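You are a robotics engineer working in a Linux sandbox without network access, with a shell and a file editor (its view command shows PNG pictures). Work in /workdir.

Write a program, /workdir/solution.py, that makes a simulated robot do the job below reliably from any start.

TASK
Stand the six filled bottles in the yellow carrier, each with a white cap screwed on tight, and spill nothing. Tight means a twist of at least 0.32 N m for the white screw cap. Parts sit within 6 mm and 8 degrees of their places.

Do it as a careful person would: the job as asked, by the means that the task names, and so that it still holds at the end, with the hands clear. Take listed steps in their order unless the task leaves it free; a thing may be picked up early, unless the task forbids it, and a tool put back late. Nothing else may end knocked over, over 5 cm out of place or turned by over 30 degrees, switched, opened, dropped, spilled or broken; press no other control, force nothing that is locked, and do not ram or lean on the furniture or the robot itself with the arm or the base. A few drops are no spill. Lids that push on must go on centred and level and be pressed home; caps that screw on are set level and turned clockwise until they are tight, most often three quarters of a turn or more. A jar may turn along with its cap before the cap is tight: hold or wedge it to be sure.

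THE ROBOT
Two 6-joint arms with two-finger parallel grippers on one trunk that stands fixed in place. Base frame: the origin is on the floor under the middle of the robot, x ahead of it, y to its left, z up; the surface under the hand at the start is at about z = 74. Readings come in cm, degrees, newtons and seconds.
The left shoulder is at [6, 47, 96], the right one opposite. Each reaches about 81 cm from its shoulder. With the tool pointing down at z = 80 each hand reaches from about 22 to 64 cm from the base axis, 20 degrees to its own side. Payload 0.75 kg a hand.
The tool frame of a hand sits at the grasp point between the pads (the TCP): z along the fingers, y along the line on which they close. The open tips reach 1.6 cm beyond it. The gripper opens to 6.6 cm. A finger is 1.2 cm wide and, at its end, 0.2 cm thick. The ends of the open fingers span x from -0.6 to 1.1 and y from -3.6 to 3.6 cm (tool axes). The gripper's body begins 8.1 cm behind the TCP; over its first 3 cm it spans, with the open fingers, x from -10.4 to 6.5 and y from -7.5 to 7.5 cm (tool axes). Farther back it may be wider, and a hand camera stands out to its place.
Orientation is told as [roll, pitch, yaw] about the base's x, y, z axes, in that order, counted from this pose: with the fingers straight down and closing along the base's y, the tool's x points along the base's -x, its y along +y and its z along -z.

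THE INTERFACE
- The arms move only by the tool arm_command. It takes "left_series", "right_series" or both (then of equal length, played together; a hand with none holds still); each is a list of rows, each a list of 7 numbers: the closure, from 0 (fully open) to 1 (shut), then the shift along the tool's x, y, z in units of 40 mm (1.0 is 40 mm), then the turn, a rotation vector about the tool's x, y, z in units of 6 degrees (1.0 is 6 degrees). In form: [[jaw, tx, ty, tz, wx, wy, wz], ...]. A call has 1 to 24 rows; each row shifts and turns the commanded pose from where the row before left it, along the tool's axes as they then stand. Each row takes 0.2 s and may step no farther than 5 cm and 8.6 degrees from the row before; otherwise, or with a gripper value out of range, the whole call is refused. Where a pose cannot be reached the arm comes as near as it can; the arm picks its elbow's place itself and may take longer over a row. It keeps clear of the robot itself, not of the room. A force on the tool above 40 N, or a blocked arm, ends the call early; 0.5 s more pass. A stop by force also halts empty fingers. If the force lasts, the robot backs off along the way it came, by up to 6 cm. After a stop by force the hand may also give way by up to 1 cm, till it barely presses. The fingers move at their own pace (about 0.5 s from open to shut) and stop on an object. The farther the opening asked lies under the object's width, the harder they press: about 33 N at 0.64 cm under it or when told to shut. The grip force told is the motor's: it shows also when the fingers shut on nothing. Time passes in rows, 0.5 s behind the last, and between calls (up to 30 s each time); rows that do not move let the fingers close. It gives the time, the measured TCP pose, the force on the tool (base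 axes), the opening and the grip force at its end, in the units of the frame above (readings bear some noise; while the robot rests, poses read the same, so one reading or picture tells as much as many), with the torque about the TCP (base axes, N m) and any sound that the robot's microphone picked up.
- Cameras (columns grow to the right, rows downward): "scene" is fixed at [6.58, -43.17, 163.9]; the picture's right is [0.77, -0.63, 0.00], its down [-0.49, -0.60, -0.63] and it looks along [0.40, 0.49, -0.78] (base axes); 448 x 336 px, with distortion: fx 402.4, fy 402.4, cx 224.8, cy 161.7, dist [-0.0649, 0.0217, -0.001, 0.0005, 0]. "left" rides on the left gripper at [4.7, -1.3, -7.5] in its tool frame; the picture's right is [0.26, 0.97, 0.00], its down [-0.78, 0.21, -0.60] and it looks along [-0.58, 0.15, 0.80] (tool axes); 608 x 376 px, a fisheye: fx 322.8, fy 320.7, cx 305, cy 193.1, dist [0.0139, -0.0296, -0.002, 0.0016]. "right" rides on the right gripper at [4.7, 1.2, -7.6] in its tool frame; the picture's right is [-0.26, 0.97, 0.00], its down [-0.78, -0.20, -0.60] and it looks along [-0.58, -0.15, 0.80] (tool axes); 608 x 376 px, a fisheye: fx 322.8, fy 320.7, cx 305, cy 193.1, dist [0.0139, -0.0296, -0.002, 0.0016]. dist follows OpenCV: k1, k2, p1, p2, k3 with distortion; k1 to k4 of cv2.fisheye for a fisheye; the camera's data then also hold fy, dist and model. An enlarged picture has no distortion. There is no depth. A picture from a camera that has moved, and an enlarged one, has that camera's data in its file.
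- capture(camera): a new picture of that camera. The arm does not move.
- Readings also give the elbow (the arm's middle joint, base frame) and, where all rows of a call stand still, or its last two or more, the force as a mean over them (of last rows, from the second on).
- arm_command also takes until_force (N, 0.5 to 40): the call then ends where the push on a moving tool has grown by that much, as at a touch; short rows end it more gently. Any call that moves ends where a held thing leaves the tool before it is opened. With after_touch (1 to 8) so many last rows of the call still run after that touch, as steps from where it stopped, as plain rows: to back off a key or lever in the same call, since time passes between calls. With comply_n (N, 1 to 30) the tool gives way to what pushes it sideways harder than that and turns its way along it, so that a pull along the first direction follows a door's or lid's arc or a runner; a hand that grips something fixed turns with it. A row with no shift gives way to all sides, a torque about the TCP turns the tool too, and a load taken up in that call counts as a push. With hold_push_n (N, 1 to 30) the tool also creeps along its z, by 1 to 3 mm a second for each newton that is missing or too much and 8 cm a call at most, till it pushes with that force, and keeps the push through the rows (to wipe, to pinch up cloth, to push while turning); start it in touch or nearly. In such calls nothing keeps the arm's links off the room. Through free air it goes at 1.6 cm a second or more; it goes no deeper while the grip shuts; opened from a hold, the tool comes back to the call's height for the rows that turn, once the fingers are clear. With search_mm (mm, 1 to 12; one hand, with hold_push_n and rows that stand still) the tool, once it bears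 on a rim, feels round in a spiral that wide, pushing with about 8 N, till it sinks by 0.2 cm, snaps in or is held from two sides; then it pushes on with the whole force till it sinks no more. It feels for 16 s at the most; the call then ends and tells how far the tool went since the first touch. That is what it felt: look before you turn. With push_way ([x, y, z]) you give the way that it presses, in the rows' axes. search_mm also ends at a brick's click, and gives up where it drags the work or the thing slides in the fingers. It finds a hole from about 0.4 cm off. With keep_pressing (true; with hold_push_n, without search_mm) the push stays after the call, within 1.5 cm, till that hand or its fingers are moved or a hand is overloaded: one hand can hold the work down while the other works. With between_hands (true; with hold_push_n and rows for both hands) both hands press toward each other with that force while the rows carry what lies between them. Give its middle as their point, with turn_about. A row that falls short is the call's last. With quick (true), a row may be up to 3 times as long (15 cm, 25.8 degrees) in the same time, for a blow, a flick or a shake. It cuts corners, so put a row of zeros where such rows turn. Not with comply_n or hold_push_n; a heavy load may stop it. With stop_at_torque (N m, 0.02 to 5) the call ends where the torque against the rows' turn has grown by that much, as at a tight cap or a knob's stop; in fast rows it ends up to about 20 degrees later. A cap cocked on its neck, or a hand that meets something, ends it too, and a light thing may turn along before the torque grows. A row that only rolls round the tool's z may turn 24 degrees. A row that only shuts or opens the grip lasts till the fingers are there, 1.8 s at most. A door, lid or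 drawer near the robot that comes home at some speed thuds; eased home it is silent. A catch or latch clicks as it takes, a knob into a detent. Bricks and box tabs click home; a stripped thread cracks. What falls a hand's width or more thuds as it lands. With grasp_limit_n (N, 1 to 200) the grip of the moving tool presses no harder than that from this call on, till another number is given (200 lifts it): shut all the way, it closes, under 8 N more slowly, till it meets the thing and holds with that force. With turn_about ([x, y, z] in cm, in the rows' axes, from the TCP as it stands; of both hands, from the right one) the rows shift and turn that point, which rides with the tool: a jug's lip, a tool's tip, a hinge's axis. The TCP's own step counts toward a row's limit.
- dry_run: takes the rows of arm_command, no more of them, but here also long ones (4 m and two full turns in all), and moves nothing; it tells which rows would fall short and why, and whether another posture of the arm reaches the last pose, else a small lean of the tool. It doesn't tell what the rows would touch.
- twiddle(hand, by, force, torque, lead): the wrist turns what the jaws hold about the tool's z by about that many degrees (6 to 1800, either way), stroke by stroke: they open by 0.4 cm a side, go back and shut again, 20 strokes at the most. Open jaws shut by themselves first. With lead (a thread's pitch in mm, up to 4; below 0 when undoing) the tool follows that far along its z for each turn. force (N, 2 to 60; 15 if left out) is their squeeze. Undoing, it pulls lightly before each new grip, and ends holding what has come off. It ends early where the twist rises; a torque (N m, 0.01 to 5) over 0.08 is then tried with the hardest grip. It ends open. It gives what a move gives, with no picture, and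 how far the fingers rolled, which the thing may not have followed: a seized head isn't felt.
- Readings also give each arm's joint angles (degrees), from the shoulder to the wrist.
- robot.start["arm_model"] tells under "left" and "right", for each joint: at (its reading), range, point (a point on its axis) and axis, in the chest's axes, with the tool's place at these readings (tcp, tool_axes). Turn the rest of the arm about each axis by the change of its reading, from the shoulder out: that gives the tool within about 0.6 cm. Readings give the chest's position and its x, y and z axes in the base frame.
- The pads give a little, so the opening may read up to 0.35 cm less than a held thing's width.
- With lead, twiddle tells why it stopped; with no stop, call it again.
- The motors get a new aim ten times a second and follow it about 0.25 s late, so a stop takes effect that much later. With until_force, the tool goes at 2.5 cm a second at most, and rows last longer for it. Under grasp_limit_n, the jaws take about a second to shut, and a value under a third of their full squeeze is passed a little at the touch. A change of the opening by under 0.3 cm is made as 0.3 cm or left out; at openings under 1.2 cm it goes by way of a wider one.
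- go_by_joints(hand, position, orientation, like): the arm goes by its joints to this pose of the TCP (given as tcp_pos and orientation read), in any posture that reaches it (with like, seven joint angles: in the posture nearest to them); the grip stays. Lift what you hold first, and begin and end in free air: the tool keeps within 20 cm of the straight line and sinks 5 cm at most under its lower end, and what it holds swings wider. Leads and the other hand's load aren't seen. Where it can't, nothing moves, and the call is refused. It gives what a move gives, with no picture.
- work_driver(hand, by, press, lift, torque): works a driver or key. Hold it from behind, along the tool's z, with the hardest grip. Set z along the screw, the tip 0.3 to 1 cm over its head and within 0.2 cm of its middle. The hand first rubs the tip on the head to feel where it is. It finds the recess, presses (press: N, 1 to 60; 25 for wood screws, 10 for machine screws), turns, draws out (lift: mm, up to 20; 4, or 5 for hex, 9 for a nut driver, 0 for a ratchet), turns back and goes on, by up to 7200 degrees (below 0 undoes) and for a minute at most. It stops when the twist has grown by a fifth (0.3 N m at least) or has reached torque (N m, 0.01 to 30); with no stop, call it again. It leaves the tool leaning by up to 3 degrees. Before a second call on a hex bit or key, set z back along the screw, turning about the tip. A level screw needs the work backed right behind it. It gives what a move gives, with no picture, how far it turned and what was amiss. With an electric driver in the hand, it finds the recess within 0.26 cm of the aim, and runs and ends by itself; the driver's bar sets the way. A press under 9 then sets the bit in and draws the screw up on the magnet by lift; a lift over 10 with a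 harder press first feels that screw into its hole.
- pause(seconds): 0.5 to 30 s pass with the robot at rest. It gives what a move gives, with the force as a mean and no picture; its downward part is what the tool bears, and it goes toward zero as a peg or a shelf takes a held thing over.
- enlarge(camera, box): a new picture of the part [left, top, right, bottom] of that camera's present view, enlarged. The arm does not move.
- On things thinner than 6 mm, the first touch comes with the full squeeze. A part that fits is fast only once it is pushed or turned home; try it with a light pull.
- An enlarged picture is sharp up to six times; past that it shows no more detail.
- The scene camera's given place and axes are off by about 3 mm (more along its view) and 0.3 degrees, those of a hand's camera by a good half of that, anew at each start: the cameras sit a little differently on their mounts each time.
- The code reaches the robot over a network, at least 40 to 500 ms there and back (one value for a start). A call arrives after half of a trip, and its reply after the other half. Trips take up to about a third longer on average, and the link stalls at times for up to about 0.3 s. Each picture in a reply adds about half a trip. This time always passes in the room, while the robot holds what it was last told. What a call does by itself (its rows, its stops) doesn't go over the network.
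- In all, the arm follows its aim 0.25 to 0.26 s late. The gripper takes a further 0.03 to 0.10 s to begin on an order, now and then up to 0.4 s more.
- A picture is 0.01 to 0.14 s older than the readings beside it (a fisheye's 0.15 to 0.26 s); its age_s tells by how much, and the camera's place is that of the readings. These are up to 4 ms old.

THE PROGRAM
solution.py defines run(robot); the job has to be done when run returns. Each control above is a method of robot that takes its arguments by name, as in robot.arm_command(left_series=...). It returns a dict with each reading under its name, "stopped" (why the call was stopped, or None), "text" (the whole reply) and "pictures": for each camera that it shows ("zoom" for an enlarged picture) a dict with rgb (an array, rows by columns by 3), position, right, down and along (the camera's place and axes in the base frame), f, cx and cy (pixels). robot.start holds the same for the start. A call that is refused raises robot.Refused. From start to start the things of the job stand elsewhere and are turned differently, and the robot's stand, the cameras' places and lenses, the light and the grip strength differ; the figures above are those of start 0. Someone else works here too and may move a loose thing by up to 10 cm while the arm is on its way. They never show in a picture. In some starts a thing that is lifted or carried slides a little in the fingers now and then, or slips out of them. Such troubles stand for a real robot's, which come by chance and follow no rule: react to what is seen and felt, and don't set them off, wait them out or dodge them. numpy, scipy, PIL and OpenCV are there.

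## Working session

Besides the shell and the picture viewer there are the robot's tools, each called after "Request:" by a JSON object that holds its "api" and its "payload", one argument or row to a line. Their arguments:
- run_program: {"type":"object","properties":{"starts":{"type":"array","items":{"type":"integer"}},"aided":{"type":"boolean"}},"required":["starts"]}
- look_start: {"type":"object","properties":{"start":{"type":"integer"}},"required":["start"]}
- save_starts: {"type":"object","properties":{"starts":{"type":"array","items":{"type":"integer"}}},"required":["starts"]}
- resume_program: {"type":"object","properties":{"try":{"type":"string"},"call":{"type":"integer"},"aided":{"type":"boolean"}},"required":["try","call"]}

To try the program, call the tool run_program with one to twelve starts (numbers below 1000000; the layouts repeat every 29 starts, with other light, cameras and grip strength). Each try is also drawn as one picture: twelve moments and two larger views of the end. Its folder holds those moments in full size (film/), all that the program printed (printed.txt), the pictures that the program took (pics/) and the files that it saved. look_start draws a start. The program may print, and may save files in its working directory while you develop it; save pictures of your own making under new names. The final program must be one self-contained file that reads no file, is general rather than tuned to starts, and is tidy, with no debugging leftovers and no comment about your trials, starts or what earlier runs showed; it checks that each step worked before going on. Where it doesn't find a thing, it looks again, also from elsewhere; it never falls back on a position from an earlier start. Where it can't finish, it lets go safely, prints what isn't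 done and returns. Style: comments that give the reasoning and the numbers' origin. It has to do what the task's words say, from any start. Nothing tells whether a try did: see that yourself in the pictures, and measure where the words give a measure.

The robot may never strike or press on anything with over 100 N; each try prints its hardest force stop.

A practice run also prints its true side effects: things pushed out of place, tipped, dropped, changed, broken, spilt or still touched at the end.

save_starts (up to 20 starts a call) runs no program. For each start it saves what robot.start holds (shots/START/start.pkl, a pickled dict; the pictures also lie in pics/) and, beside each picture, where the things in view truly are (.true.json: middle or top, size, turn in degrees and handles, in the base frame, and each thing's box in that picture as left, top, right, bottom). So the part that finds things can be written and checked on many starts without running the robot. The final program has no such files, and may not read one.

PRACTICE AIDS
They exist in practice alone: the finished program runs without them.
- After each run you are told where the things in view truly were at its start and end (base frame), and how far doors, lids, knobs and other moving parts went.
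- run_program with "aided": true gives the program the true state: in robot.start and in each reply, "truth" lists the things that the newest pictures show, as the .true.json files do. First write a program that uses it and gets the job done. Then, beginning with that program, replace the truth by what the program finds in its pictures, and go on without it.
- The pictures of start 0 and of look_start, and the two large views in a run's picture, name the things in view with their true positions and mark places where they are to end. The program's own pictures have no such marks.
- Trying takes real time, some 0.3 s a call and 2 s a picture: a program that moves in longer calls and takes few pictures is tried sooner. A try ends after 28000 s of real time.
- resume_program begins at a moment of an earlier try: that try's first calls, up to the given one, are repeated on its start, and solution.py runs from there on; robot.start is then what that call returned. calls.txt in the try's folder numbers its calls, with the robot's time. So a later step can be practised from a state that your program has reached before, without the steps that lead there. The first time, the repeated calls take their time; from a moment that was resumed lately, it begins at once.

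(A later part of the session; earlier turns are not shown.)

Request:
{"api": "run_program", "payload": {
  "starts": [4,7,10,9,11,12,14,16,20,21,23,25],
  "aided": true
}}

```text
start 4: the program ran to its end; ended at 1399 s after 830 calls; force stops 0; side effects: none; picture: runs/019_start4/film.png
truly, at the start (base frame, cm): filled bottle middle [59.6, 3.5, 86.7], turned -90.0 degrees; filled bottle middle [59.3, 12.5, 86.7], turned -63.0 degrees; filled bottle middle [45.3, 4.9, 86.7], turned 167.0 degrees; filled bottle middle [52.8, -32.1, 86.7], turned 15.0 degrees; filled bottle middle [56.6, -41.0, 86.7], turned -90.0 degrees; filled bottle middle [43.5, -40.5, 86.7], turned -105.0 degrees; white screw cap middle [42.7, -4.8, 75.7], turned -128.0 degrees; white screw cap middle [35.8, -3.5, 75.7], turned -19.0 degrees; white screw cap middle [36.2, 12.7, 75.7], turned -32.0 degrees; white screw cap middle [41.1, -26.8, 75.7], turned -65.0 degrees; white screw cap middle [34.5, -34.3, 75.7], turned 180.0 degrees; white screw cap middle [43.0, -33.1, 75.7], turned 16.0 degrees; bottle carrier middle [54.6, -14.0, 79.6], turned -90.0 degrees; grey work board middle [49.1, -14.0, 74.5], turned -90.0 degrees; blue water sample middle [49.6, -49.5, 75.4], turned -178.0 degrees; brown sample box left front ear middle [40.9, -58.2, 74.1], turned to -0.0 degrees (shut 90.0, open 0.0)
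truly, at the end (base frame, cm): filled bottle middle [50.9, -6.5, 87.2], turned -99.0 degrees; filled bottle middle [51.2, -21.4, 87.2], turned -112.0 degrees; filled bottle middle [58.3, -7.0, 87.2], turned 175.0 degrees; filled bottle middle [58.2, -21.1, 87.2], turned 29.0 degrees; filled bottle middle [50.9, -13.8, 87.2], turned -76.0 degrees; filled bottle middle [58.2, -13.9, 87.2], turned -78.0 degrees; white screw cap middle [51.2, -21.4, 98.5], turned 45.0 degrees; white screw cap middle [58.4, -7.0, 98.5], turned 124.0 degrees; white screw cap middle [50.9, -13.8, 98.5], turned 72.0 degrees; white screw cap middle [50.9, -6.5, 98.5], turned 97.0 degrees; white screw cap middle [58.2, -13.9, 98.5], turned -10.0 degrees; white screw cap middle [58.2, -21.1, 98.5], turned 112.0 degrees
truly, parts that move: brown sample box left front ear turns from 90 (shut) to 0 (open) degrees: -0 at the start, -0 to -0 on the way, -0 at the end; brown sample box left side turns from 90 (shut) to 0 (open) degrees: 0 at the start, 0 to 0 on the way, 0 at the end; brown sample box left back ear turns from 90 (shut) to 0 (open) degrees: 0 at the start, 0 to 0 on the way, 0 at the end; brown sample box left lid wing turns from 90 (shut) to 0 (open) degrees: 0 at the start, 0 to 0 on the way, 0 at the end
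Done.
filled 6 real 2609

start 7: the program ran to its end; ended at 1486 s after 812 calls; force stops 0; side effects: none; picture: runs/019_start7/film.png
truly, at the start (base frame, cm): filled bottle middle [49.6, 13.5, 86.7], turned -90.0 degrees; filled bottle middle [53.3, 26.6, 86.7], turned 64.0 degrees; filled bottle middle [42.9, 22.2, 86.7], turned 95.0 degrees; filled bottle middle [45.7, -21.0, 86.7], turned 140.0 degrees; filled bottle middle [46.6, -31.0, 86.7], turned -90.0 degrees; filled bottle middle [36.3, -24.4, 86.7], turned 93.0 degrees; white screw cap middle [28.6, 15.5, 75.7], turned -54.0 degrees; white screw cap middle [36.0, 22.9, 75.7], turned -106.0 degrees; white screw cap middle [28.1, -18.9, 75.7], turned -135.0 degrees; white screw cap middle [53.9, -20.0, 75.7], turned 23.0 degrees; white screw cap middle [33.7, -12.5, 75.7], turned -63.0 degrees; white screw cap middle [26.7, -24.9, 75.7], turned -126.0 degrees; bottle carrier middle [44.6, -4.0, 79.6], turned -90.0 degrees; blue water sample middle [39.6, -39.5, 75.4], turned -178.0 degrees; grey work board middle [39.1, -4.0, 74.5], turned -90.0 degrees; brown sample box left side middle [39.9, -48.2, 74.1], turned to 0.0 degrees (shut 90.0, open 0.0)
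truly, at the end (base frame, cm): filled bottle middle [48.0, -11.0, 87.2], turned -100.0 degrees; filled bottle middle [41.0, -11.3, 87.2], turned -16.0 degrees; filled bottle middle [48.1, 3.2, 87.2], turned 66.0 degrees; filled bottle middle [40.7, 3.5, 87.2], turned 154.0 degrees; filled bottle middle [41.1, -3.9, 87.2], turned -52.0 degrees; filled bottle middle [48.2, -3.8, 87.2], turned 95.0 degrees; white screw cap middle [48.1, 3.2, 98.5], turned 63.0 degrees; white screw cap middle [48.0, -11.0, 98.5], turned 88.0 degrees; white screw cap middle [48.2, -3.8, 98.5], turned 0.0 degrees; white screw cap middle [41.0, -11.3, 98.5], turned -159.0 degrees; white screw cap middle [41.1, -3.9, 98.5], turned -141.0 degrees; white screw cap middle [40.7, 3.5, 98.5], turned 6.0 degrees
truly, parts that move: brown sample box left side turns from 90 (shut) to 0 (open) degrees: 0 at the start, 0 to 0 on the way, 0 at the end; brown sample box left front ear turns from 90 (shut) to 0 (open) degrees: -0 at the start, -0 to -0 on the way, -0 at the end; brown sample box left back ear turns from 90 (shut) to 0 (open) degrees: 0 at the start, 0 to 0 on the way, 0 at the end; brown sample box left lid wing turns from 90 (shut) to 0 (open) degrees: 0 at the start, 0 to 0 on the way, 0 at the end
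Done.
filled 6 real 2673

start 10: the program ran to its end; ended at 1649 s after 885 calls; force stops 0; side effects: none; picture: runs/019_start10/film.png
truly, at the start (base frame, cm): filled bottle middle [59.6, 8.5, 86.7], turned -90.0 degrees; filled bottle middle [58.4, 20.4, 86.7], turned 163.0 degrees; filled bottle middle [48.6, 16.4, 86.7], turned -4.0 degrees; filled bottle middle [60.7, -24.8, 86.7], turned 92.0 degrees; filled bottle middle [59.4, -35.4, 86.7], turned -25.0 degrees; filled bottle middle [46.8, -34.7, 86.7], turned -38.0 degrees; white screw cap middle [35.2, 15.7, 75.7], turned -93.0 degrees; white screw cap middle [39.9, 13.0, 75.7], turned 85.0 degrees; white screw cap middle [53.8, -24.9, 75.7], turned 140.0 degrees; white screw cap middle [36.3, -15.2, 75.7], turned -67.0 degrees; white screw cap middle [40.7, 1.3, 75.7], turned 4.0 degrees; white screw cap middle [45.3, -26.5, 75.7], turned 84.0 degrees; grey work board middle [49.1, -9.0, 74.5], turned -90.0 degrees; bottle carrier middle [54.6, -9.0, 79.6], turned -90.0 degrees; blue water sample middle [49.6, -44.5, 75.4], turned -178.0 degrees
truly, at the end (base frame, cm): filled bottle middle [51.0, -16.0, 87.2], turned -145.0 degrees; filled bottle middle [50.9, -2.1, 87.2], turned 116.0 degrees; filled bottle middle [58.4, -2.0, 87.2], turned -22.0 degrees; filled bottle middle [57.9, -16.1, 87.2], turned 95.0 degrees; filled bottle middle [50.8, -9.1, 87.2], turned 13.0 degrees; filled bottle middle [58.2, -9.0, 87.2], turned 1.0 degrees; white screw cap middle [50.8, -9.1, 98.5], turned 22.0 degrees; white screw cap middle [51.0, -16.0, 98.5], turned 122.0 degrees; white screw cap middle [57.9, -16.1, 98.5], turned -139.0 degrees; white screw cap middle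 [50.9, -2.1, 98.5], turned 85.0 degrees; white screw cap middle [58.4, -2.0, 98.5], turned 128.0 degrees; white screw cap middle [58.2, -9.0, 98.5], turned -130.0 degrees
truly, parts that move: brown sample box left front ear turns from 90 (shut) to 0 (open) degrees: -0 at the start, -0 to -0 on the way, -0 at the end; brown sample box left side turns from 90 (shut) to 0 (open) degrees: 0 at the start, 0 to 0 on the way, 0 at the end; brown sample box left back ear turns from 90 (shut) to 0 (open) degrees: 0 at the start, 0 to 0 on the way, 0 at the end; brown sample box left lid wing turns from 90 (shut) to 0 (open) degrees: 0 at the start, 0 to 0 on the way, 0 at the end
Done.
filled 6 real 3093

start 9: the program ran to its end; ended at 1493 s after 798 calls; force stops 0; side effects: none; picture: runs/019_start9/film.png
truly, at the start (base frame, cm): filled bottle middle [53.6, 8.7, 86.7], turned 84.0 degrees; filled bottle middle [55.7, 26.0, 85.7], turned -20.0 degrees; filled bottle middle [42.2, 12.9, 86.7], turned 112.0 degrees; filled bottle middle [47.1, -40.5, 86.7], turned -137.0 degrees; filled bottle middle [35.0, -39.8, 86.7], turned 36.0 degrees; filled bottle middle [46.2, -31.0, 86.7], turned -84.0 degrees; white screw cap middle [31.8, 10.8, 75.7], turned 85.0 degrees; white screw cap middle [39.1, -7.4, 75.7], turned -5.0 degrees; white screw cap middle [31.1, -7.8, 75.7], turned -176.0 degrees; white screw cap middle [39.1, 1.4, 75.7], turned -170.0 degrees; white screw cap middle [29.4, -17.4, 75.7], turned 6.0 degrees; white screw cap middle [30.4, -29.0, 75.7], turned 103.0 degrees; bottle carrier middle [49.6, -14.0, 79.6], turned -90.0 degrees; grey work board middle [44.1, -14.0, 74.5], turned -90.0 degrees
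truly, at the end (base frame, cm): filled bottle middle [53.5, -14.1, 87.2], turned 119.0 degrees; filled bottle middle [45.9, -21.3, 87.2], turned -92.0 degrees; filled bottle middle [53.0, -7.1, 87.2], turned 76.0 degrees; filled bottle middle [46.2, -14.0, 87.2], turned -99.0 degrees; filled bottle middle [45.7, -6.5, 87.2], turned 67.0 degrees; filled bottle middle [53.0, -21.1, 87.2], turned -88.0 degrees; white screw cap middle [53.5, -14.1, 98.5], turned -94.0 degrees; white screw cap middle [45.9, -21.3, 98.5], turned 137.0 degrees; white screw cap middle [53.0, -21.1, 98.5], turned -45.0 degrees; white screw cap middle [53.0, -7.1, 98.5], turned -29.0 degrees; white screw cap middle [46.2, -14.0, 98.5], turned 171.0 degrees; white screw cap middle [45.7, -6.5, 98.5], turned -89.0 degrees
truly, parts that move: brown sample box left front ear turns from 90 (shut) to 0 (open) degrees: -0 at the start, -0 to -0 on the way, -0 at the end; brown sample box left side turns from 90 (shut) to 0 (open) degrees: 0 at the start, 0 to 0 on the way, 0 at the end; brown sample box left back ear turns from 90 (shut) to 0 (open) degrees: 0 at the start, 0 to 0 on the way, 0 at the end
Done.
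filled 6 real 2863

start 11: the program ran to its end; ended at 1573 s after 813 calls; force stops 0; side effects: none; picture: runs/019_start11/film.png
truly, at the start (base frame, cm): filled bottle middle [54.6, 18.5, 86.7], turned -90.0 degrees; filled bottle middle [53.2, 39.1, 85.7], turned 57.0 degrees; filled bottle middle [44.6, 21.0, 86.7], turned -90.0 degrees; filled bottle middle [54.6, -16.5, 86.7], turned -90.0 degrees; filled bottle middle [51.6, -26.0, 86.7], turned -90.0 degrees; filled bottle middle [46.3, -15.4, 86.7], turned 93.0 degrees; white screw cap middle [30.7, 15.0, 75.7], turned 58.0 degrees; white screw cap middle [35.6, 3.6, 75.7], turned -91.0 degrees; white screw cap middle [36.5, 21.8, 75.7], turned 104.0 degrees; white screw cap middle [32.2, -2.5, 75.7], turned -120.0 degrees; white screw cap middle [38.7, -9.5, 75.7], turned 125.0 degrees; white screw cap middle [34.2, -19.0, 75.7], turned -41.0 degrees; bottle carrier middle [49.6, 1.0, 79.6], turned -90.0 degrees; grey work board middle [44.1, 1.0, 74.5], turned -90.0 degrees; blue water sample middle [44.6, -34.5, 75.4], turned -178.0 degrees; brown sample box left front ear middle [35.9, -43.2, 74.1], turned to -0.0 degrees (shut 90.0, open 0.0)
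truly, at the end (base frame, cm): filled bottle middle [46.0, 0.7, 87.2], turned -119.0 degrees; filled bottle middle [46.0, 8.1, 87.2], turned 8.0 degrees; filled bottle middle [53.3, 8.2, 87.2], turned -112.0 degrees; filled bottle middle [53.1, -6.4, 87.2], turned -97.0 degrees; filled bottle middle [45.8, -6.4, 87.2], turned -67.0 degrees; filled bottle middle [53.0, 0.7, 87.2], turned 83.0 degrees; white screw cap middle [46.0, 0.7, 98.5], turned -78.0 degrees; white screw cap middle [53.0, 0.7, 98.5], turned 82.0 degrees; white screw cap middle [45.8, -6.4, 98.5], turned -158.0 degrees; white screw cap middle [53.3, 8.2, 98.5], turned 5.0 degrees; white screw cap middle [46.0, 8.1, 98.5], turned -13.0 degrees; white screw cap middle [53.1, -6.4, 98.5], turned 92.0 degrees
truly, parts that move: brown sample box left front ear turns from 90 (shut) to 0 (open) degrees: -0 at the start, -0 to -0 on the way, -0 at the end; brown sample box left side turns from 90 (shut) to 0 (open) degrees: 0 at the start, 0 to 0 on the way, 0 at the end; brown sample box left back ear turns from 90 (shut) to 0 (open) degrees: 0 at the start, 0 to 0 on the way, 0 at the end; brown sample box left lid wing turns from 90 (shut) to 0 (open) degrees: 0 at the start, 0 to 0 on the way, 0 at the end; brown sample box front wall turns from 90 (shut) to 0 (open) degrees: -0 at the start, -0 to -0 on the way, -0 at the end; brown sample box inner wall turns from 90 (shut) to 0 (open) degrees: 0 at the start, 0 to 0 on the way, 0 at the end; brown sample box wall top turns from 90 (shut) to 0 (open) degrees: -0 at the start, -0 to -0 on the way, -0 at the end
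Done.
filled 6 real 2732

start 12: the program ran to its end; ended at 1386 s after 748 calls; force stops 0; side effects: none; picture: runs/019_start12/film.png
truly, at the start (base frame, cm): filled bottle middle [54.6, 18.5, 86.7], turned -90.0 degrees; filled bottle middle [52.3, 39.1, 85.7], turned 164.0 degrees; filled bottle middle [34.1, 11.4, 86.7], turned 101.0 degrees; filled bottle middle [54.6, -16.5, 86.7], turned -90.0 degrees; filled bottle middle [51.6, -26.0, 86.7], turned -90.0 degrees; filled bottle middle [43.5, -15.8, 86.7], turned -171.0 degrees; white screw cap middle [35.4, 21.5, 75.7], turned -15.0 degrees; white screw cap middle [34.1, 27.0, 75.7], turned -51.0 degrees; white screw cap middle [30.0, -9.0, 75.7], turned -104.0 degrees; white screw cap middle [33.6, -2.8, 75.7], turned -114.0 degrees; white screw cap middle [34.3, -21.0, 75.7], turned 166.0 degrees; white screw cap middle [38.9, -7.2, 75.7], turned 5.0 degrees; grey work board middle [44.1, 1.0, 74.5], turned -90.0 degrees; bottle carrier middle [49.6, 1.0, 79.6], turned -90.0 degrees; blue water sample middle [44.7, -34.5, 75.4], turned -178.0 degrees; brown sample box left front ear middle [35.9, -43.2, 74.1], turned to -0.0 degrees (shut 90.0, open 0.0)
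truly, at the end (base frame, cm): filled bottle middle [53.1, 8.1, 87.2], turned -111.0 degrees; filled bottle middle [46.0, -6.5, 87.2], turned 128.0 degrees; filled bottle middle [53.0, 1.2, 87.2], turned 113.0 degrees; filled bottle middle [46.2, 0.7, 87.2], turned -70.0 degrees; filled bottle middle [45.8, 7.9, 87.2], turned -3.0 degrees; filled bottle middle [53.6, -6.4, 87.2], turned -169.0 degrees; white screw cap middle [46.0, -6.5, 98.5], turned 62.0 degrees; white screw cap middle [53.1, 8.1, 98.5], turned 140.0 degrees; white screw cap middle [53.6, -6.4, 98.5], turned 31.0 degrees; white screw cap middle [53.0, 1.2, 98.5], turned 28.0 degrees; white screw cap middle [46.2, 0.7, 98.5], turned -41.0 degrees; white screw cap middle [45.8, 7.9, 98.5], turned -37.0 degrees
truly, parts that move: brown sample box left front ear turns from 90 (shut) to 0 (open) degrees: -0 at the start, -0 to -0 on the way, -0 at the end; brown sample box left side turns from 90 (shut) to 0 (open) degrees: 0 at the start, 0 to 0 on the way, 0 at the end; brown sample box left back ear turns from 90 (shut) to 0 (open) degrees: 0 at the start, 0 to 0 on the way, 0 at the end; brown sample box left lid wing turns from 90 (shut) to 0 (open) degrees: 0 at the start, 0 to 0 on the way, 0 at the end
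Done.
filled 6 real 4191

start 14: the program ran to its end; ended at 1462 s after 801 calls; force stops 0; side effects: none; picture: runs/019_start14/film.png
truly, at the start (base frame, cm): filled bottle middle [54.6, 8.5, 86.7], turned -90.0 degrees; filled bottle middle [53.0, 21.1, 86.7], turned 128.0 degrees; filled bottle middle [42.1, 15.4, 86.7], turned -1.0 degrees; filled bottle middle [54.6, -26.5, 86.7], turned -90.0 degrees; filled bottle middle [56.4, -35.4, 86.7], turned 27.0 degrees; filled bottle middle [36.5, -34.3, 86.7], turned -123.0 degrees; white screw cap middle [32.3, 17.1, 75.7], turned 58.0 degrees; white screw cap middle [37.2, -15.3, 75.7], turned -37.0 degrees; white screw cap middle [30.4, -13.4, 75.7], turned 45.0 degrees; white screw cap middle [42.2, 6.9, 75.7], turned 21.0 degrees; white screw cap middle [45.6, -31.1, 75.7], turned 176.0 degrees; white screw cap middle [30.7, -26.2, 75.7], turned 53.0 degrees; bottle carrier middle [49.6, -9.0, 79.6], turned -90.0 degrees; grey work board middle [44.1, -9.0, 74.5], turned -90.0 degrees; blue water sample middle [44.6, -44.5, 75.4], turned -178.0 degrees
truly, at the end (base frame, cm): filled bottle middle [53.2, -16.1, 87.2], turned -136.0 degrees; filled bottle middle [46.0, -1.8, 87.2], turned 103.0 degrees; filled bottle middle [53.4, -1.8, 87.2], turned -22.0 degrees; filled bottle middle [46.2, -9.0, 87.2], turned -63.0 degrees; filled bottle middle [46.1, -16.2, 87.2], turned 50.0 degrees; filled bottle middle [53.2, -9.1, 87.2], turned -117.0 degrees; white screw cap middle [53.4, -1.8, 98.5], turned -161.0 degrees; white screw cap middle [46.1, -16.2, 98.5], turned -158.0 degrees; white screw cap middle [53.2, -9.1, 98.5], turned 133.0 degrees; white screw cap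 middle [46.0, -1.8, 98.5], turned -153.0 degrees; white screw cap middle [46.2, -9.0, 98.5], turned -4.0 degrees; white screw cap middle [53.2, -16.1, 98.5], turned 168.0 degrees
truly, parts that move: brown sample box left front ear turns from 90 (shut) to 0 (open) degrees: -0 at the start, -0 to -0 on the way, -0 at the end; brown sample box left back ear turns from 90 (shut) to 0 (open) degrees: 0 at the start, 0 to 0 on the way, 0 at the end; brown sample box left side turns from 90 (shut) to 0 (open) degrees: 0 at the start, 0 to 0 on the way, 0 at the end; brown sample box left lid wing turns from 90 (shut) to 0 (open) degrees: 0 at the start, 0 to 0 on the way, 0 at the end
Done.
filled 6 real 2552

start 16: the program ran to its end; ended at 1484 s after 792 calls; force stops 0; side effects: none; picture: runs/019_start16/film.png
truly, at the start (base frame, cm): filled bottle middle [54.2, 11.5, 86.7], turned -120.0 degrees; filled bottle middle [55.1, 28.1, 85.7], turned 96.0 degrees; filled bottle middle [40.7, 15.2, 86.7], turned 77.0 degrees; filled bottle middle [56.7, -27.0, 86.7], turned -86.0 degrees; filled bottle middle [51.6, -36.0, 86.7], turned -90.0 degrees; filled bottle middle [42.1, -35.1, 86.7], turned 9.0 degrees; white screw cap middle [32.4, -20.5, 75.7], turned 5.0 degrees; white screw cap middle [44.0, 6.0, 75.7], turned 50.0 degrees; white screw cap middle [43.5, -26.8, 75.7], turned 19.0 degrees; white screw cap middle [30.0, -6.4, 75.7], turned -108.0 degrees; white screw cap middle [32.5, -33.0, 75.7], turned 134.0 degrees; white screw cap middle [30.9, -0.7, 75.7], turned -99.0 degrees; blue water sample middle [44.6, -44.5, 75.4], turned -178.0 degrees; bottle carrier middle [49.6, -9.0, 79.6], turned -90.0 degrees; grey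 work board middle [44.1, -9.0, 74.5], turned -90.0 degrees; brown sample box left front ear middle [35.9, -53.2, 74.1], turned to -0.0 degrees (shut 90.0, open 0.0)
truly, at the end (base frame, cm): filled bottle middle [53.7, -8.8, 87.2], turned -89.0 degrees; filled bottle middle [46.0, -16.3, 87.2], turned 16.0 degrees; filled bottle middle [52.9, -2.0, 87.2], turned 51.0 degrees; filled bottle middle [46.1, -1.8, 87.2], turned -60.0 degrees; filled bottle middle [46.1, -9.2, 87.2], turned -56.0 degrees; filled bottle middle [53.5, -16.5, 87.2], turned 18.0 degrees; white screw cap middle [46.1, -9.2, 98.5], turned 159.0 degrees; white screw cap middle [46.0, -16.3, 98.5], turned -154.0 degrees; white screw cap middle [53.5, -16.5, 98.5], turned 98.0 degrees; white screw cap middle [53.7, -8.8, 98.5], turned 105.0 degrees; white screw cap middle [46.1, -1.8, 98.5], turned -56.0 degrees; white screw cap middle [52.9, -2.0, 98.5], turned 75.0 degrees
truly, parts that move: brown sample box left front ear turns from 90 (shut) to 0 (open) degrees: -0 at the start, -0 to -0 on the way, -0 at the end; brown sample box left back ear turns from 90 (shut) to 0 (open) degrees: 0 at the start, 0 to 0 on the way, 0 at the end; brown sample box left side turns from 90 (shut) to 0 (open) degrees: 0 at the start, 0 to 0 on the way, 0 at the end; brown sample box left lid wing turns from 90 (shut) to 0 (open) degrees: 0 at the start, 0 to 0 on the way, 0 at the end
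Done.
filled 6 real 2710

start 20: the program ran to its end; ended at 1596 s after 794 calls; force stops 0; side effects: none; picture: runs/019_start20/film.png
truly, at the start (base frame, cm): filled bottle middle [59.0, 16.5, 86.7], turned 179.0 degrees; filled bottle middle [56.6, 28.0, 86.7], turned -90.0 degrees; filled bottle middle [46.3, 23.2, 86.7], turned -75.0 degrees; filled bottle middle [61.1, -16.9, 86.7], turned -167.0 degrees; filled bottle middle [56.6, -26.0, 86.7], turned -90.0 degrees; filled bottle middle [40.6, -15.7, 86.7], turned 72.0 degrees; white screw cap middle [39.5, 24.8, 75.7], turned -92.0 degrees; white screw cap middle [42.9, 15.2, 75.7], turned -4.0 degrees; white screw cap middle [34.9, -5.1, 75.7], turned 154.0 degrees; white screw cap middle [41.8, -3.8, 75.7], turned -170.0 degrees; white screw cap middle [45.9, -26.0, 75.7], turned 92.0 degrees; white screw cap middle [39.4, -24.8, 75.7], turned -169.0 degrees; grey work board middle [49.1, 1.0, 74.5], turned -90.0 degrees; bottle carrier middle [54.6, 1.0, 79.6], turned -90.0 degrees; blue water sample middle [49.6, -34.5, 75.4], turned -178.0 degrees; brown sample box left front ear middle [40.9, -43.2, 74.1], turned to -0.0 degrees (shut 90.0, open 0.0)
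truly, at the end (base frame, cm): filled bottle middle [51.1, -6.2, 87.2], turned 136.0 degrees; filled bottle middle [50.7, 8.2, 87.2], turned -107.0 degrees; filled bottle middle [58.3, -6.3, 87.2], turned -142.0 degrees; filled bottle middle [50.9, 1.1, 87.2], turned -70.0 degrees; filled bottle middle [58.3, 8.2, 87.2], turned -10.0 degrees; filled bottle middle [58.3, 1.3, 87.2], turned 68.0 degrees; white screw cap middle [58.3, -6.3, 98.5], turned 1.0 degrees; white screw cap middle [50.7, 8.2, 98.5], turned 153.0 degrees; white screw cap middle [58.3, 1.3, 98.5], turned 4.0 degrees; white screw cap middle [50.9, 1.1, 98.5], turned 41.0 degrees; white screw cap middle [58.3, 8.2, 98.5], turned 8.0 degrees; white screw cap middle [51.1, -6.2, 98.5], turned -12.0 degrees
truly, parts that move: brown sample box left front ear turns from 90 (shut) to 0 (open) degrees: -0 at the start, -0 to -0 on the way, -0 at the end; brown sample box left side turns from 90 (shut) to 0 (open) degrees: 0 at the start, 0 to 0 on the way, 0 at the end; brown sample box left back ear turns from 90 (shut) to 0 (open) degrees: 0 at the start, 0 to 0 on the way, 0 at the end; brown sample box left lid wing turns from 90 (shut) to 0 (open) degrees: 0 at the start, 0 to 0 on the way, 0 at the end
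Done.
filled 6 real 2844

start 21: the program ran to its end; ended at 1499 s after 855 calls; force stops 1, the hardest at 40 N; side effects: none; picture: runs/019_start21/film.png
truly, at the start (base frame, cm): filled bottle middle [56.6, 15.5, 86.7], turned -110.0 degrees; filled bottle middle [51.4, 26.1, 86.7], turned -53.0 degrees; filled bottle middle [39.3, 20.5, 86.7], turned -75.0 degrees; filled bottle middle [54.6, -21.5, 86.7], turned -90.0 degrees; filled bottle middle [51.6, -31.0, 86.7], turned -90.0 degrees; filled bottle middle [44.6, -24.0, 86.7], turned -90.0 degrees; white screw cap middle [32.9, -11.5, 75.7], turned 176.0 degrees; white screw cap middle [30.7, 22.2, 75.7], turned 46.0 degrees; white screw cap middle [36.8, -18.6, 75.7], turned -41.0 degrees; white screw cap middle [30.9, -1.1, 75.7], turned 89.0 degrees; white screw cap middle [31.0, -26.6, 75.7], turned 41.0 degrees; blue water sample middle [44.6, -39.5, 75.4], turned -178.0 degrees; bottle carrier middle [49.6, -4.0, 79.6], turned -90.0 degrees; grey work board middle [44.1, -4.0, 74.5], turned -90.0 degrees; brown sample box left front ear middle [35.9, -48.2, 74.1], turned to -0.0 degrees (shut 90.0, open 0.0); brown sample box left side middle [44.9, -48.2, 74.1], turned to 0.0 degrees (shut 90.0, open 0.0)
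truly, at the end (base frame, cm): filled bottle middle [50.6, -3.6, 87.2], turned 180.0 degrees; filled bottle middle [32.2, 7.1, 86.7], turned -88.0 degrees; filled bottle middle [51.1, 3.4, 87.2], turned -63.0 degrees; filled bottle middle [44.0, 4.2, 87.2], turned -48.0 degrees; filled bottle middle [43.4, -3.1, 87.2], turned -63.0 degrees; filled bottle middle [50.1, -11.1, 87.2], turned -92.0 degrees; white screw cap middle [44.0, 4.2, 98.5], turned -38.0 degrees; white screw cap middle [50.6, -3.6, 98.5], turned 106.0 degrees; white screw cap middle [50.1, -11.1, 98.5], turned 94.0 degrees; white screw cap middle [51.1, 3.4, 98.5], turned -87.0 degrees; white screw cap middle [43.4, -3.1, 98.5], turned -80.0 degrees; white screw cap middle [31.1, 18.6, 75.7], turned -103.0 degrees; bottle carrier middle [46.9, -3.4, 79.6], turned -95.0 degrees; grey work board middle [41.4, -2.9, 74.5], turned -95.0 degrees
truly, parts that move: brown sample box left front ear turns from 90 (shut) to 0 (open) degrees: -0 at the start, -0 to -0 on the way, -0 at the end; brown sample box left side turns from 90 (shut) to 0 (open) degrees: 0 at the start, 0 to 0 on the way, 0 at the end; brown sample box left back ear turns from 90 (shut) to 0 (open) degrees: 0 at the start, 0 to 0 on the way, 0 at the end; brown sample box left lid wing turns from 90 (shut) to 0 (open) degrees: 0 at the start, 0 to 0 on the way, 0 at the end
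Looking again: no way to go on is found
Looking again: the cap is not where it should be
Looking again: the cap is not where it should be
Looking again: the carrier is not where it was
Not done: 1 of the bottles are not capped and in the carrier.
filled 5 real 2546

start 23: the program ran to its end; ended at 1507 s after 843 calls; force stops 0; side effects: none; picture: runs/019_start23/film.png
truly, at the start (base frame, cm): filled bottle middle [52.4, 8.9, 86.7], turned 67.0 degrees; filled bottle middle [57.5, 28.6, 85.7], turned 160.0 degrees; filled bottle middle [34.7, 16.0, 86.7], turned -57.0 degrees; filled bottle middle [54.6, -26.5, 86.7], turned -90.0 degrees; filled bottle middle [48.0, -35.8, 86.7], turned 74.0 degrees; filled bottle middle [45.8, -25.6, 86.7], turned -64.0 degrees; white screw cap middle [32.2, 0.2, 75.7], turned 90.0 degrees; white screw cap middle [38.2, -0.9, 75.7], turned 11.0 degrees; white screw cap middle [44.3, 9.1, 75.7], turned -7.0 degrees; white screw cap middle [31.3, -6.5, 75.7], turned -14.0 degrees; white screw cap middle [31.8, -32.2, 75.7], turned -48.0 degrees; white screw cap middle [37.1, -12.5, 75.7], turned -109.0 degrees; grey work board middle [44.1, -9.0, 74.5], turned -90.0 degrees; bottle carrier middle [49.6, -9.0, 79.6], turned -90.0 degrees
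truly, at the end (base frame, cm): filled bottle middle [53.5, -16.1, 87.2], turned 44.0 degrees; filled bottle middle [45.9, -16.2, 87.2], turned 98.0 degrees; filled bottle middle [53.1, -1.8, 87.2], turned -51.0 degrees; filled bottle middle [46.2, -9.1, 87.2], turned -81.0 degrees; filled bottle middle [46.1, -1.7, 87.2], turned 118.0 degrees; filled bottle middle [53.1, -8.8, 87.2], turned -52.0 degrees; white screw cap middle [53.1, -1.8, 98.5], turned -109.0 degrees; white screw cap middle [46.2, -9.1, 98.5], turned -136.0 degrees; white screw cap middle [53.5, -16.1, 98.5], turned 169.0 degrees; white screw cap middle [53.1, -8.8, 98.5], turned 89.0 degrees; white screw cap middle [46.1, -1.7, 98.5], turned 118.0 degrees; white screw cap middle [45.9, -16.2, 98.5], turned 8.0 degrees
truly, parts that move: brown sample box left front ear turns from 90 (shut) to 0 (open) degrees: -0 at the start, -0 to -0 on the way, -0 at the end; brown sample box left side turns from 90 (shut) to 0 (open) degrees: 0 at the start, 0 to 0 on the way, 0 at the end; brown sample box left back ear turns from 90 (shut) to 0 (open) degrees: 0 at the start, 0 to 0 on the way, 0 at the end; brown sample box left lid wing turns from 90 (shut) to 0 (open) degrees: 0 at the start, 0 to 0 on the way, 0 at the end; brown sample box wall top turns from 90 (shut) to 0 (open) degrees: -0 at the start, -0 to -0 on the way, -0 at the end
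Looking again: the right arm was stopped: stopped in row 5 (right hand): the held thing left the tool; the commanded pose is now the measured one
Done.
filled 6 real 2699

start 25: the program ran to its end; ended at 729 s after 363 calls; force stops 0; side effects: spilled 433 ml or g; something was spilt; picture: runs/019_start25/film.png
truly, at the start (base frame, cm): filled bottle middle [59.6, 13.5, 86.7], turned -90.0 degrees; filled bottle middle [58.8, 25.7, 86.7], turned 155.0 degrees; filled bottle middle [49.0, 14.0, 86.7], turned 15.0 degrees; filled bottle middle [59.6, -21.5, 86.7], turned -90.0 degrees; filled bottle middle [56.6, -31.0, 86.7], turned -90.0 degrees; filled bottle middle [49.6, -24.0, 86.7], turned -90.0 degrees; white screw cap middle [41.3, -0.6, 75.7], turned 21.0 degrees; white screw cap middle [35.3, -4.9, 75.7], turned 127.0 degrees; white screw cap middle [35.0, 6.5, 75.7], turned -162.0 degrees; white screw cap middle [40.2, 12.6, 75.7], turned -133.0 degrees; white screw cap middle [36.2, -26.4, 75.7], turned -30.0 degrees; white screw cap middle [43.9, -31.0, 75.7], turned 157.0 degrees; grey work board middle [49.1, -4.0, 74.5], turned -90.0 degrees; bottle carrier middle [54.6, -4.0, 79.6], turned -90.0 degrees
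truly, at the end (base frame, cm): filled bottle middle [59.6, 13.5, 86.7], turned -90.0 degrees; filled bottle middle [58.8, 25.7, 86.7], turned 155.0 degrees; filled bottle middle [49.0, 14.0, 86.7], turned 15.0 degrees; filled bottle middle [67.6, -35.1, 77.6], turned -165.0 degrees; filled bottle middle [56.7, -31.3, 86.7], turned -96.0 degrees; filled bottle middle [57.1, -12.0, 85.9], turned -14.0 degrees; white screw cap middle [56.6, -22.8, 89.2], turned -95.0 degrees; white screw cap middle [35.3, -4.9, 75.7], turned 127.0 degrees; white screw cap middle [35.0, 6.5, 75.7], turned -162.0 degrees; white screw cap middle [40.2, 12.6, 75.7], turned -133.0 degrees; white screw cap middle [36.2, -26.4, 75.7], turned -30.0 degrees; white screw cap middle [43.9, -31.0, 75.7], turned 157.0 degrees
truly, parts that move: brown sample box left front ear turns from 90 (shut) to 0 (open) degrees: -0 at the start, -0 to -0 on the way, 0 at the end; brown sample box left side turns from 90 (shut) to 0 (open) degrees: 0 at the start, 0 to 0 on the way, -0 at the end; brown sample box left back ear turns from 90 (shut) to 0 (open) degrees: 0 at the start, 0 to 0 on the way, -0 at the end; brown sample box inner wall turns from 90 (shut) to 0 (open) degrees: 0 at the start, 0 to 0 on the way, 0 at the end
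Looking again: the right arm does not reach [ 57.9  -4.6 110.1]
Looking again: the right arm was stopped: stopped in row 19 (right hand): the arm was blocked; the commanded pose is now the measured one
Looking again: a bottle is missing
Looking again: a bottle is missing
Not done: 6 of the bottles are not capped and in the carrier.
filled 0 real 1869
```

```bash
cd /workdir; cat dev/sh.sh; grep -n -E "TROUBLE|>>|STOCK|LOWER" runs/019_start25/log.txt | cut -c1-260 | head -40
```

```text
#!/bin/bash
# sh.sh run from to : compact log
awk -v a=$2 -v b=$3 '{n=substr($2,2)+0; if(n>=a&&n<=b)print}' /workdir/runs/$1/log.txt | sed -E 's/\.follow\.send//; s/_run_module_as_main.//; s/ .{2}stops so far: [0-9]+.{2}$//; s/  +/ /g; s/\[ /[/g; s/ 0\. 0\. 0\. \]/]/g; s/; the commanded pose is now the measured one//; s/ [0-9]+s$//' | cut -c1-${4:-230}
61: 159.5 #77   STOCK True [54.43 -4.03 75.    0.    0.   -0.22] bottles [[48.8, 14.0, 98.4], [58.7, 25.7, 98.4], [49.3, -24.1, 98.4], [59.3, -21.6, 98.4], [59.5, 13.4, 98.4], [56.3, -31.1, 98.4]] capped 0 filled [] caps [[41.1, -0.6, 76.4], [35.1, -4.9, 76.4]
62: 159.5 #77   >> step
63: 159.5 #77   >> carry [ 49.3 -24.1  98.4] [ 41.2 -19.2  98.4]
85: 211.3 #95   >> aim [ 49.3 -24.1  98.4] [ 41.2 -19.2  98.4]
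93: 223.0 #102  >> lower
96: 226.1 #104  LOWER True -0.03
101: 232.7 #108  >> cap_bottle
102: 232.7 #108  >> take_cap [41.1 -0.6 76.4]
118: 256.3 #121  >> hold [ 41.2 -19.2  98.4]
137: 277.7 #137  >> set_cap
148: 289.0 #146  >> screw
156: 305.9 #153  >> tighten
171: 329.8 #166  >> stow
172: 329.8 #166  >> carry [ 41.4 -18.9  98.4] [58.1  3.3 98.9]
188: 354.9 #180  >> aim [ 41.4 -18.9  98.4] [58.1  3.3 98.9]
200: 369.0 #190  >> lower
203: 371.5 #192  TROUBLE lower the right arm was stopped: stopped in row 1 (right hand): the arm was blocked; the commanded pose is now the measured one
212: 384.7 #200  >> aim [ 41.4 -18.9  98.4] [58.  -4.  98.9]
217: 388.9 #203  TROUBLE aim the right arm does not reach [ 57.9  -4.6 110.1]
221: 394.5 #206  TROUBLE carry the right arm does not reach [ 57.9  -4.6 110.1]
222: 394.5 #206  TROUBLE stow the right arm does not reach [ 57.9  -4.6 110.1]
223: 394.5 #206  TROUBLE step the right arm does not reach [ 57.9  -4.6 110.1]
224: 394.5 #206  >> survey
226: 399.4 #207  TROUBLE survey the right arm was stopped: stopped in row 19 (right hand): the arm was blocked; the commanded pose is now the measured one
227: 399.4 #207  >> survey
248: 434.1 #233  STOCK False [54.37 -4.47 75.    0.    0.   -1.07] bottles [[58.7, 25.7, 98.4], [59.4, 13.4, 98.4], [56.3, -31.3, 98.4], [48.8, 14.0, 98.4]] capped 0 filled [] caps [[43.5, -31.0, 76.4], [35.9, -26.4, 76.4], [40.0, 12.7, 76.4], [35.1, -4.9, 76.
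288: 559.2 #285  STOCK False [54.39 -4.46 75.    0.    0.   -1.08] bottles [[56.4, -31.4, 98.4], [59.5, 13.5, 98.4], [48.8, 14.0, 98.4], [58.7, 25.7, 98.4]] capped 0 filled [] caps [[35.1, -4.9, 76.4], [35.9, -26.4, 76.4], [40.0, 12.7, 76.4], [43.6, -31.1, 76.
289: 559.2 #285  >> survey
309: 602.3 #310  STOCK False [54.39 -4.47 75.    0.    0.   -0.99] bottles [[59.5, 13.4, 98.4], [56.4, -31.3, 98.4], [58.7, 25.7, 98.4], [48.9, 14.0, 98.4]] capped 0 filled [] caps [[43.6, -31.0, 76.4], [35.9, -26.4, 76.4], [40.0, 12.6, 76.4], [35.1, -4.9, 76.
350: 728.5 #363  STOCK False [54.4  -4.46 75.    0.    0.   -1.07] bottles [[56.4, -31.3, 98.4], [59.5, 13.5, 98.4], [48.8, 14.0, 98.4], [58.7, 25.7, 98.4]] capped 0 filled [] caps [[35.1, -4.8, 76.4], [35.9, -26.4, 76.4], [40.0, 12.7, 76.4], [43.6, -31.0, 76.
```

View /workdir/runs/019_start25/film.png

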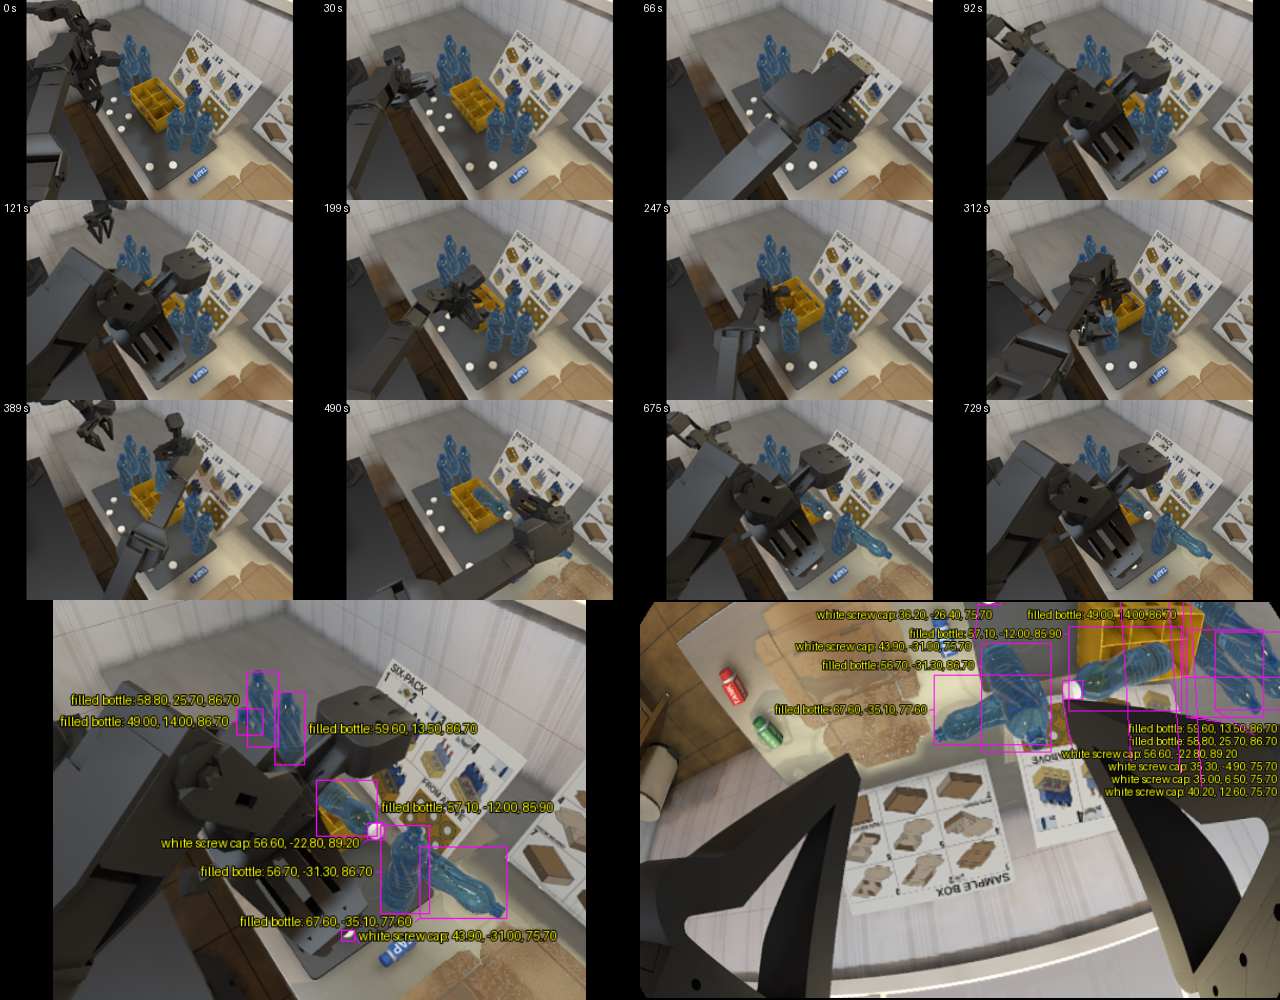

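```bash
cd /workdir; bash dev/sh.sh 019_start25 175 207 250
```

```text
 342.6 #175 line r 1 p [41.23 -19.44 98.34] z [0.46 0.73 -0.5 ] q [26.5 -2. 128.6 95.3 26. -111.7] F [-1.8 -0.6 0.7] Tz -0.01 0.0 gap 4.98 0.1
 343.8 #176 shut.rest.send r 2 {'grasp_limit_n': 200} p [41.29 -19.44 98.34] z [0.46 0.73 -0.5 ] q [26.4 -1.8 128.5 95.3 26.3 -112. ] F [-2.1 -0.9 -0.4] Tz 0.02 0.0 gap 3.02 32.9
 347.8 #177 line r 16 p [41.09 -19.4 109.5 ] z [0.44 0.73 -0.52] q [26.4 -11.5 114.7 54.5 33.6 -64.7] F [-0.2 0.5 -7.4] Tz -0.07 0.02 gap 3.02 33.0
 348.6 #178 line r 1 p [41.2 -19.33 109.66] z [0.45 0.74 -0.5 ] q [26.5 -11.6 115.3 56.9 32.5 -67.7] F [2.4 1.7 -4.9] Tz 0.08 0.02 gap 3.02 33.5
 354.1 #179 deliver r 24 p [57.06 2.03 108.95] z [0.5 0.7 -0.51] q [40.7 40.5 41.5 18.9 39.1 -19.5] F [-5. -3.3 -7.2] Tz 0.0 0.0 gap 3.02 32.9
 354.9 #180 deliver r 1 p [57.94 2.88 109. ] z [0.5 0.7 -0.51] q [40.9 46. 31.3 16.6 43.7 -16.4] F [-4. -4.8 -6.4] Tz 0.01 0.0 gap 3.02 33.2
 354.9 #180 >> aim [41.4 -18.9 98.4] [58.1 3.3 98.9]
 358.1 #181 glide l 13 p [41.1 7.27 109.61] z [0.33 -0.08 -0.94] q [52.2 26.6 47.2 -10.1 90.5 20.3] F [-2.6 3.8 -0.9] Tz 0.0 0.01 gap 6.57 0.0
 359.3 #183 LOOK 33 aim.look_over.look_from left
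 359.3 #183 FIT deliver.aim.find_hanging CAPPED_BOTTLE [58.43 3.67 108.88 0.3 1.17 0. ] moved [0.19 0.37 -0.31 0.3 1.17 0. ] sup 0.7 bottle [58.06 3.75 97.4 ] top 109.2 tilt 1 yaw -80.0
 359.3 #183 FIT aim.follow_carrier.find_carrier CARRIER [54.37 -4.04 75. 0. 0. 0.08] moved [-0.06 -0.01 0. 0. 0. 0.3 ] sup 0.7 
 360.8 #184 line r 2 p [58.01 2.07 109.65] z [0.42 0.75 -0.51] q [38.3 47.3 27.6 25.5 48.9 -28. ] F [-4.4 -4.4 -6.3] Tz 0.0 -0.05 gap 3.02 32.9
 361.8 #185 line r 1 p [57.25 2.86 109.2 ] z [0.4 0.76 -0.51] q [38.9 47.4 28.2 27. 48.8 -28.9] F [1.9 0.8 -3.6] Tz 0.0 0.03 gap 3.02 33.2
 362.9 #186 line r 1 p [57.77 2.27 110.59] z [0.42 0.76 -0.49] q [38.5 47.3 26.3 25.9 49.2 -28.1] F [3.3 2.5 -5.2] Tz 0.01 -0.01 gap 3.02 32.8
 363.7 #187 line r 1 p [57.75 2.69 108.1 ] z [0.41 0.75 -0.52] q [38.7 47.8 29.4 26.8 47.6 -29.2] F [7.3 6. -4.6] Tz 0.02 -0.03 gap 3.02 33.1
 364.7 #188 line r 2 p [57.7 2.18 110.55] z [0.41 0.77 -0.49] q [38.2 47.4 26.1 26.8 50. -28.7] F [3. 1.4 -5. ] Tz 0.01 -0.03 gap 3.02 33.0
 365.7 #189 line r 1 p [57.63 2.58 109.23] z [0.41 0.76 -0.51] q [38.7 47.4 28.2 26.4 48.4 -28.2] F [6.5 4.1 -4.6] Tz 0.06 -0.01 gap 3.02 33.0
 369.0 #190 glide l 13 p [30.61 40.98 122.49] z [0.35 -0.06 -0.94] q [13.9 -25.3 84.2 0.5 100.1 14.1] F [1.8 -0.6 1.7] Tz 0.07 0.05 gap 6.57 0.0
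 369.0 #190 >> lower
 370.8 #191 line r 6 p [58.1 2.53 100.09] z [0.38 0.73 -0.56] q [38.4 48.3 41.9 31.6 39.5 -36.4] F [16.9 13.2 -6.3] Tz 0.06 0.02 gap 3.02 32.6
 371.5 #192 line r 4 p [57.98 2.41 99.7 ] z [0.38 0.73 -0.57] q [38.4 48.2 42.4 31.3 39.8 -36.5] F [-3.1 -1.5 -5.3] Tz -0.04 0.02 gap 3.02 32.8 ['stopped in row 1 (right hand): the arm was blocked']
 371.5 #192 TROUBLE lower the right arm was stopped: stopped in row 1 (right hand): the arm was blocked
 377.1 #193 line r 14 p [58.5 2.25 107.98] z [0.39 0.75 -0.54] q [37.7 56. 12.7 25. 57.4 -24.6] F [-0.6 -0.1 -5.1] Tz 0.03 0.01 gap 3.02 33.3
 378.1 #194 line r 2 p [58.2 2.79 108.05] z [0.39 0.76 -0.52] q [38.1 61.5 2.1 24.5 60.9 -23.4] F [-1.7 -1.1 -8.6] Tz 0.02 -0.02 gap 3.02 32.7
 378.9 #195 line r 1 p [58.71 2.91 106.7 ] z [0.38 0.76 -0.52] q [37.8 62.4 3. 25.4 59.6 -24.1] F [-5.5 -4.4 -12. ] Tz 0.01 0.01 gap 3.02 32.6
 380.0 #196 line r 2 p [58.29 3.08 108.44] z [0.39 0.78 -0.49] q [38. 61.1 3.1 26. 59.2 -24.5] F [1.2 0.8 -5. ] Tz 0.01 0.04 gap 3.02 33.4 ['right hand out of reach, approached as far as the arm can: row 2 (row 2: joint 3 at its end (1 is at the shou
 380.8 #197 line r 1 p [58.36 3.06 108.24] z [0.39 0.78 -0.5 ] q [38. 61.3 3. 25.8 59.2 -24.2] F [-2.9 -1.5 -8.2] Tz 0.03 0.0 gap 3.02 33.1
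 381.6 #198 line r 1 p [58.44 2.95 108.44] z [0.39 0.78 -0.49] q [37.9 61.1 3.1 25.8 59.1 -24.2] F [1.1 2.3 -5.4] Tz -0.01 0.02 gap 3.02 33.0
 382.6 #199 line r 1 p [58.48 3.16 107.65] z [0.39 0.77 -0.5 ] q [38. 61.2 4.2 26. 58.6 -24.7] F [-0.1 -0.1 -6.9] Tz -0.03 0.0 gap 3.02 33.0
 384.7 #200 deliver r 7 p [59.04 -4.24 108.19] z [0.13 0.86 -0.48] q [27. 61.5 3.2 47.8 74.2 -48. ] F [2.4 0.2 -5.3] Tz -0.05 0.0 gap 3.02 33.3
 384.7 #200 >> aim [41.4 -18.9 98.4] [58. -4. 98.9]
 387.7 #201 glide l 12 p [41.96 9.25 110.08] z [0.3 -0.26 -0.92] q [46.5 17.4 61.7 -0.7 77.2 -8.4] F [-2. 2.3 -1.6] Tz -0.03 0.02 gap 6.57 0.0
 388.9 #203 LOOK 34 aim.look_over.look_from left
 388.9 #203 FIT deliver.aim.find_hanging CAPPED_BOTTLE [59.1 -3.75 107.75 3.7 0.64 0. ] moved [-0.02 -0.03 -0.65 3.7 0.64 0. ] sup 0.77 bottle [58.83 -2.85 96.3 ] top 108.2 tilt 4 yaw -52.0
 388.9 #203 FIT aim.follow_carrier.find_carrier CARRIER [54.33 -4.13 75. 0. 0. -0.22] moved [-0.04 -0.08 0. 0. 0. -0.3 ] sup 0.68 
 388.9 #203 TROUBLE aim the right arm does not reach [57.9 -4.6 110.1]
 392.4 #204 glide l 12 p [30.56 40.51 122.36] z [0.35 -0.07 -0.93] q [15.2 -25.7 84.9 0.3 99.3 15.2] F [1.3 0.3 1.7] Tz -0.02 0.01 gap 6.57 0.1
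 393.4 #205 open.rest.send r 1 p [58.81 -4.25 109.38] z [0.13 0.87 -0.47] q [27. 61.2 2. 48.2 74.3 -47.6] F [1.7 0.9 0.5] Tz -0.03 0.0 gap 5.03 0.1
 394.5 #206 line r 8 p [58.75 -4.6 110. ] z [0.14 0.87 -0.47] q [26.7 60.6 2. 48.3 74.8 -47.4] F [0.5 -0.2 -1.6] Tz -0.04 0.0 gap 5.03 0.0 ['right hand out of reach, approached as far as the arm can: row 2 (row 2: joint 3 at its end (1 is at the shou
 394.5 #206 TROUBLE carry the right arm does not reach [57.9 -4.6 110.1]
 394.5 #206 TROUBLE stow the right arm does not reach [57.9 -4.6 110.1]
 394.5 #206 TROUBLE step the right arm does not reach [57.9 -4.6 110.1]
 394.5 #206 >> survey
 399.4 #207 glide r 19 p [43.14 -36.72 131.53] z [0.44 0.16 -0.89] q [14. 21.4 3. 4.2 126.4 15.7] F [-1.4 0.3 -3.1] Tz 0.01 -0.03 gap 5.03 0.2 ['stopped in row 19 (right hand): the arm was blocked']
 399.4 #207 TROUBLE survey the right arm was stopped: stopped in row 19 (right hand): the arm was blocked
 399.4 #207 >> survey
```

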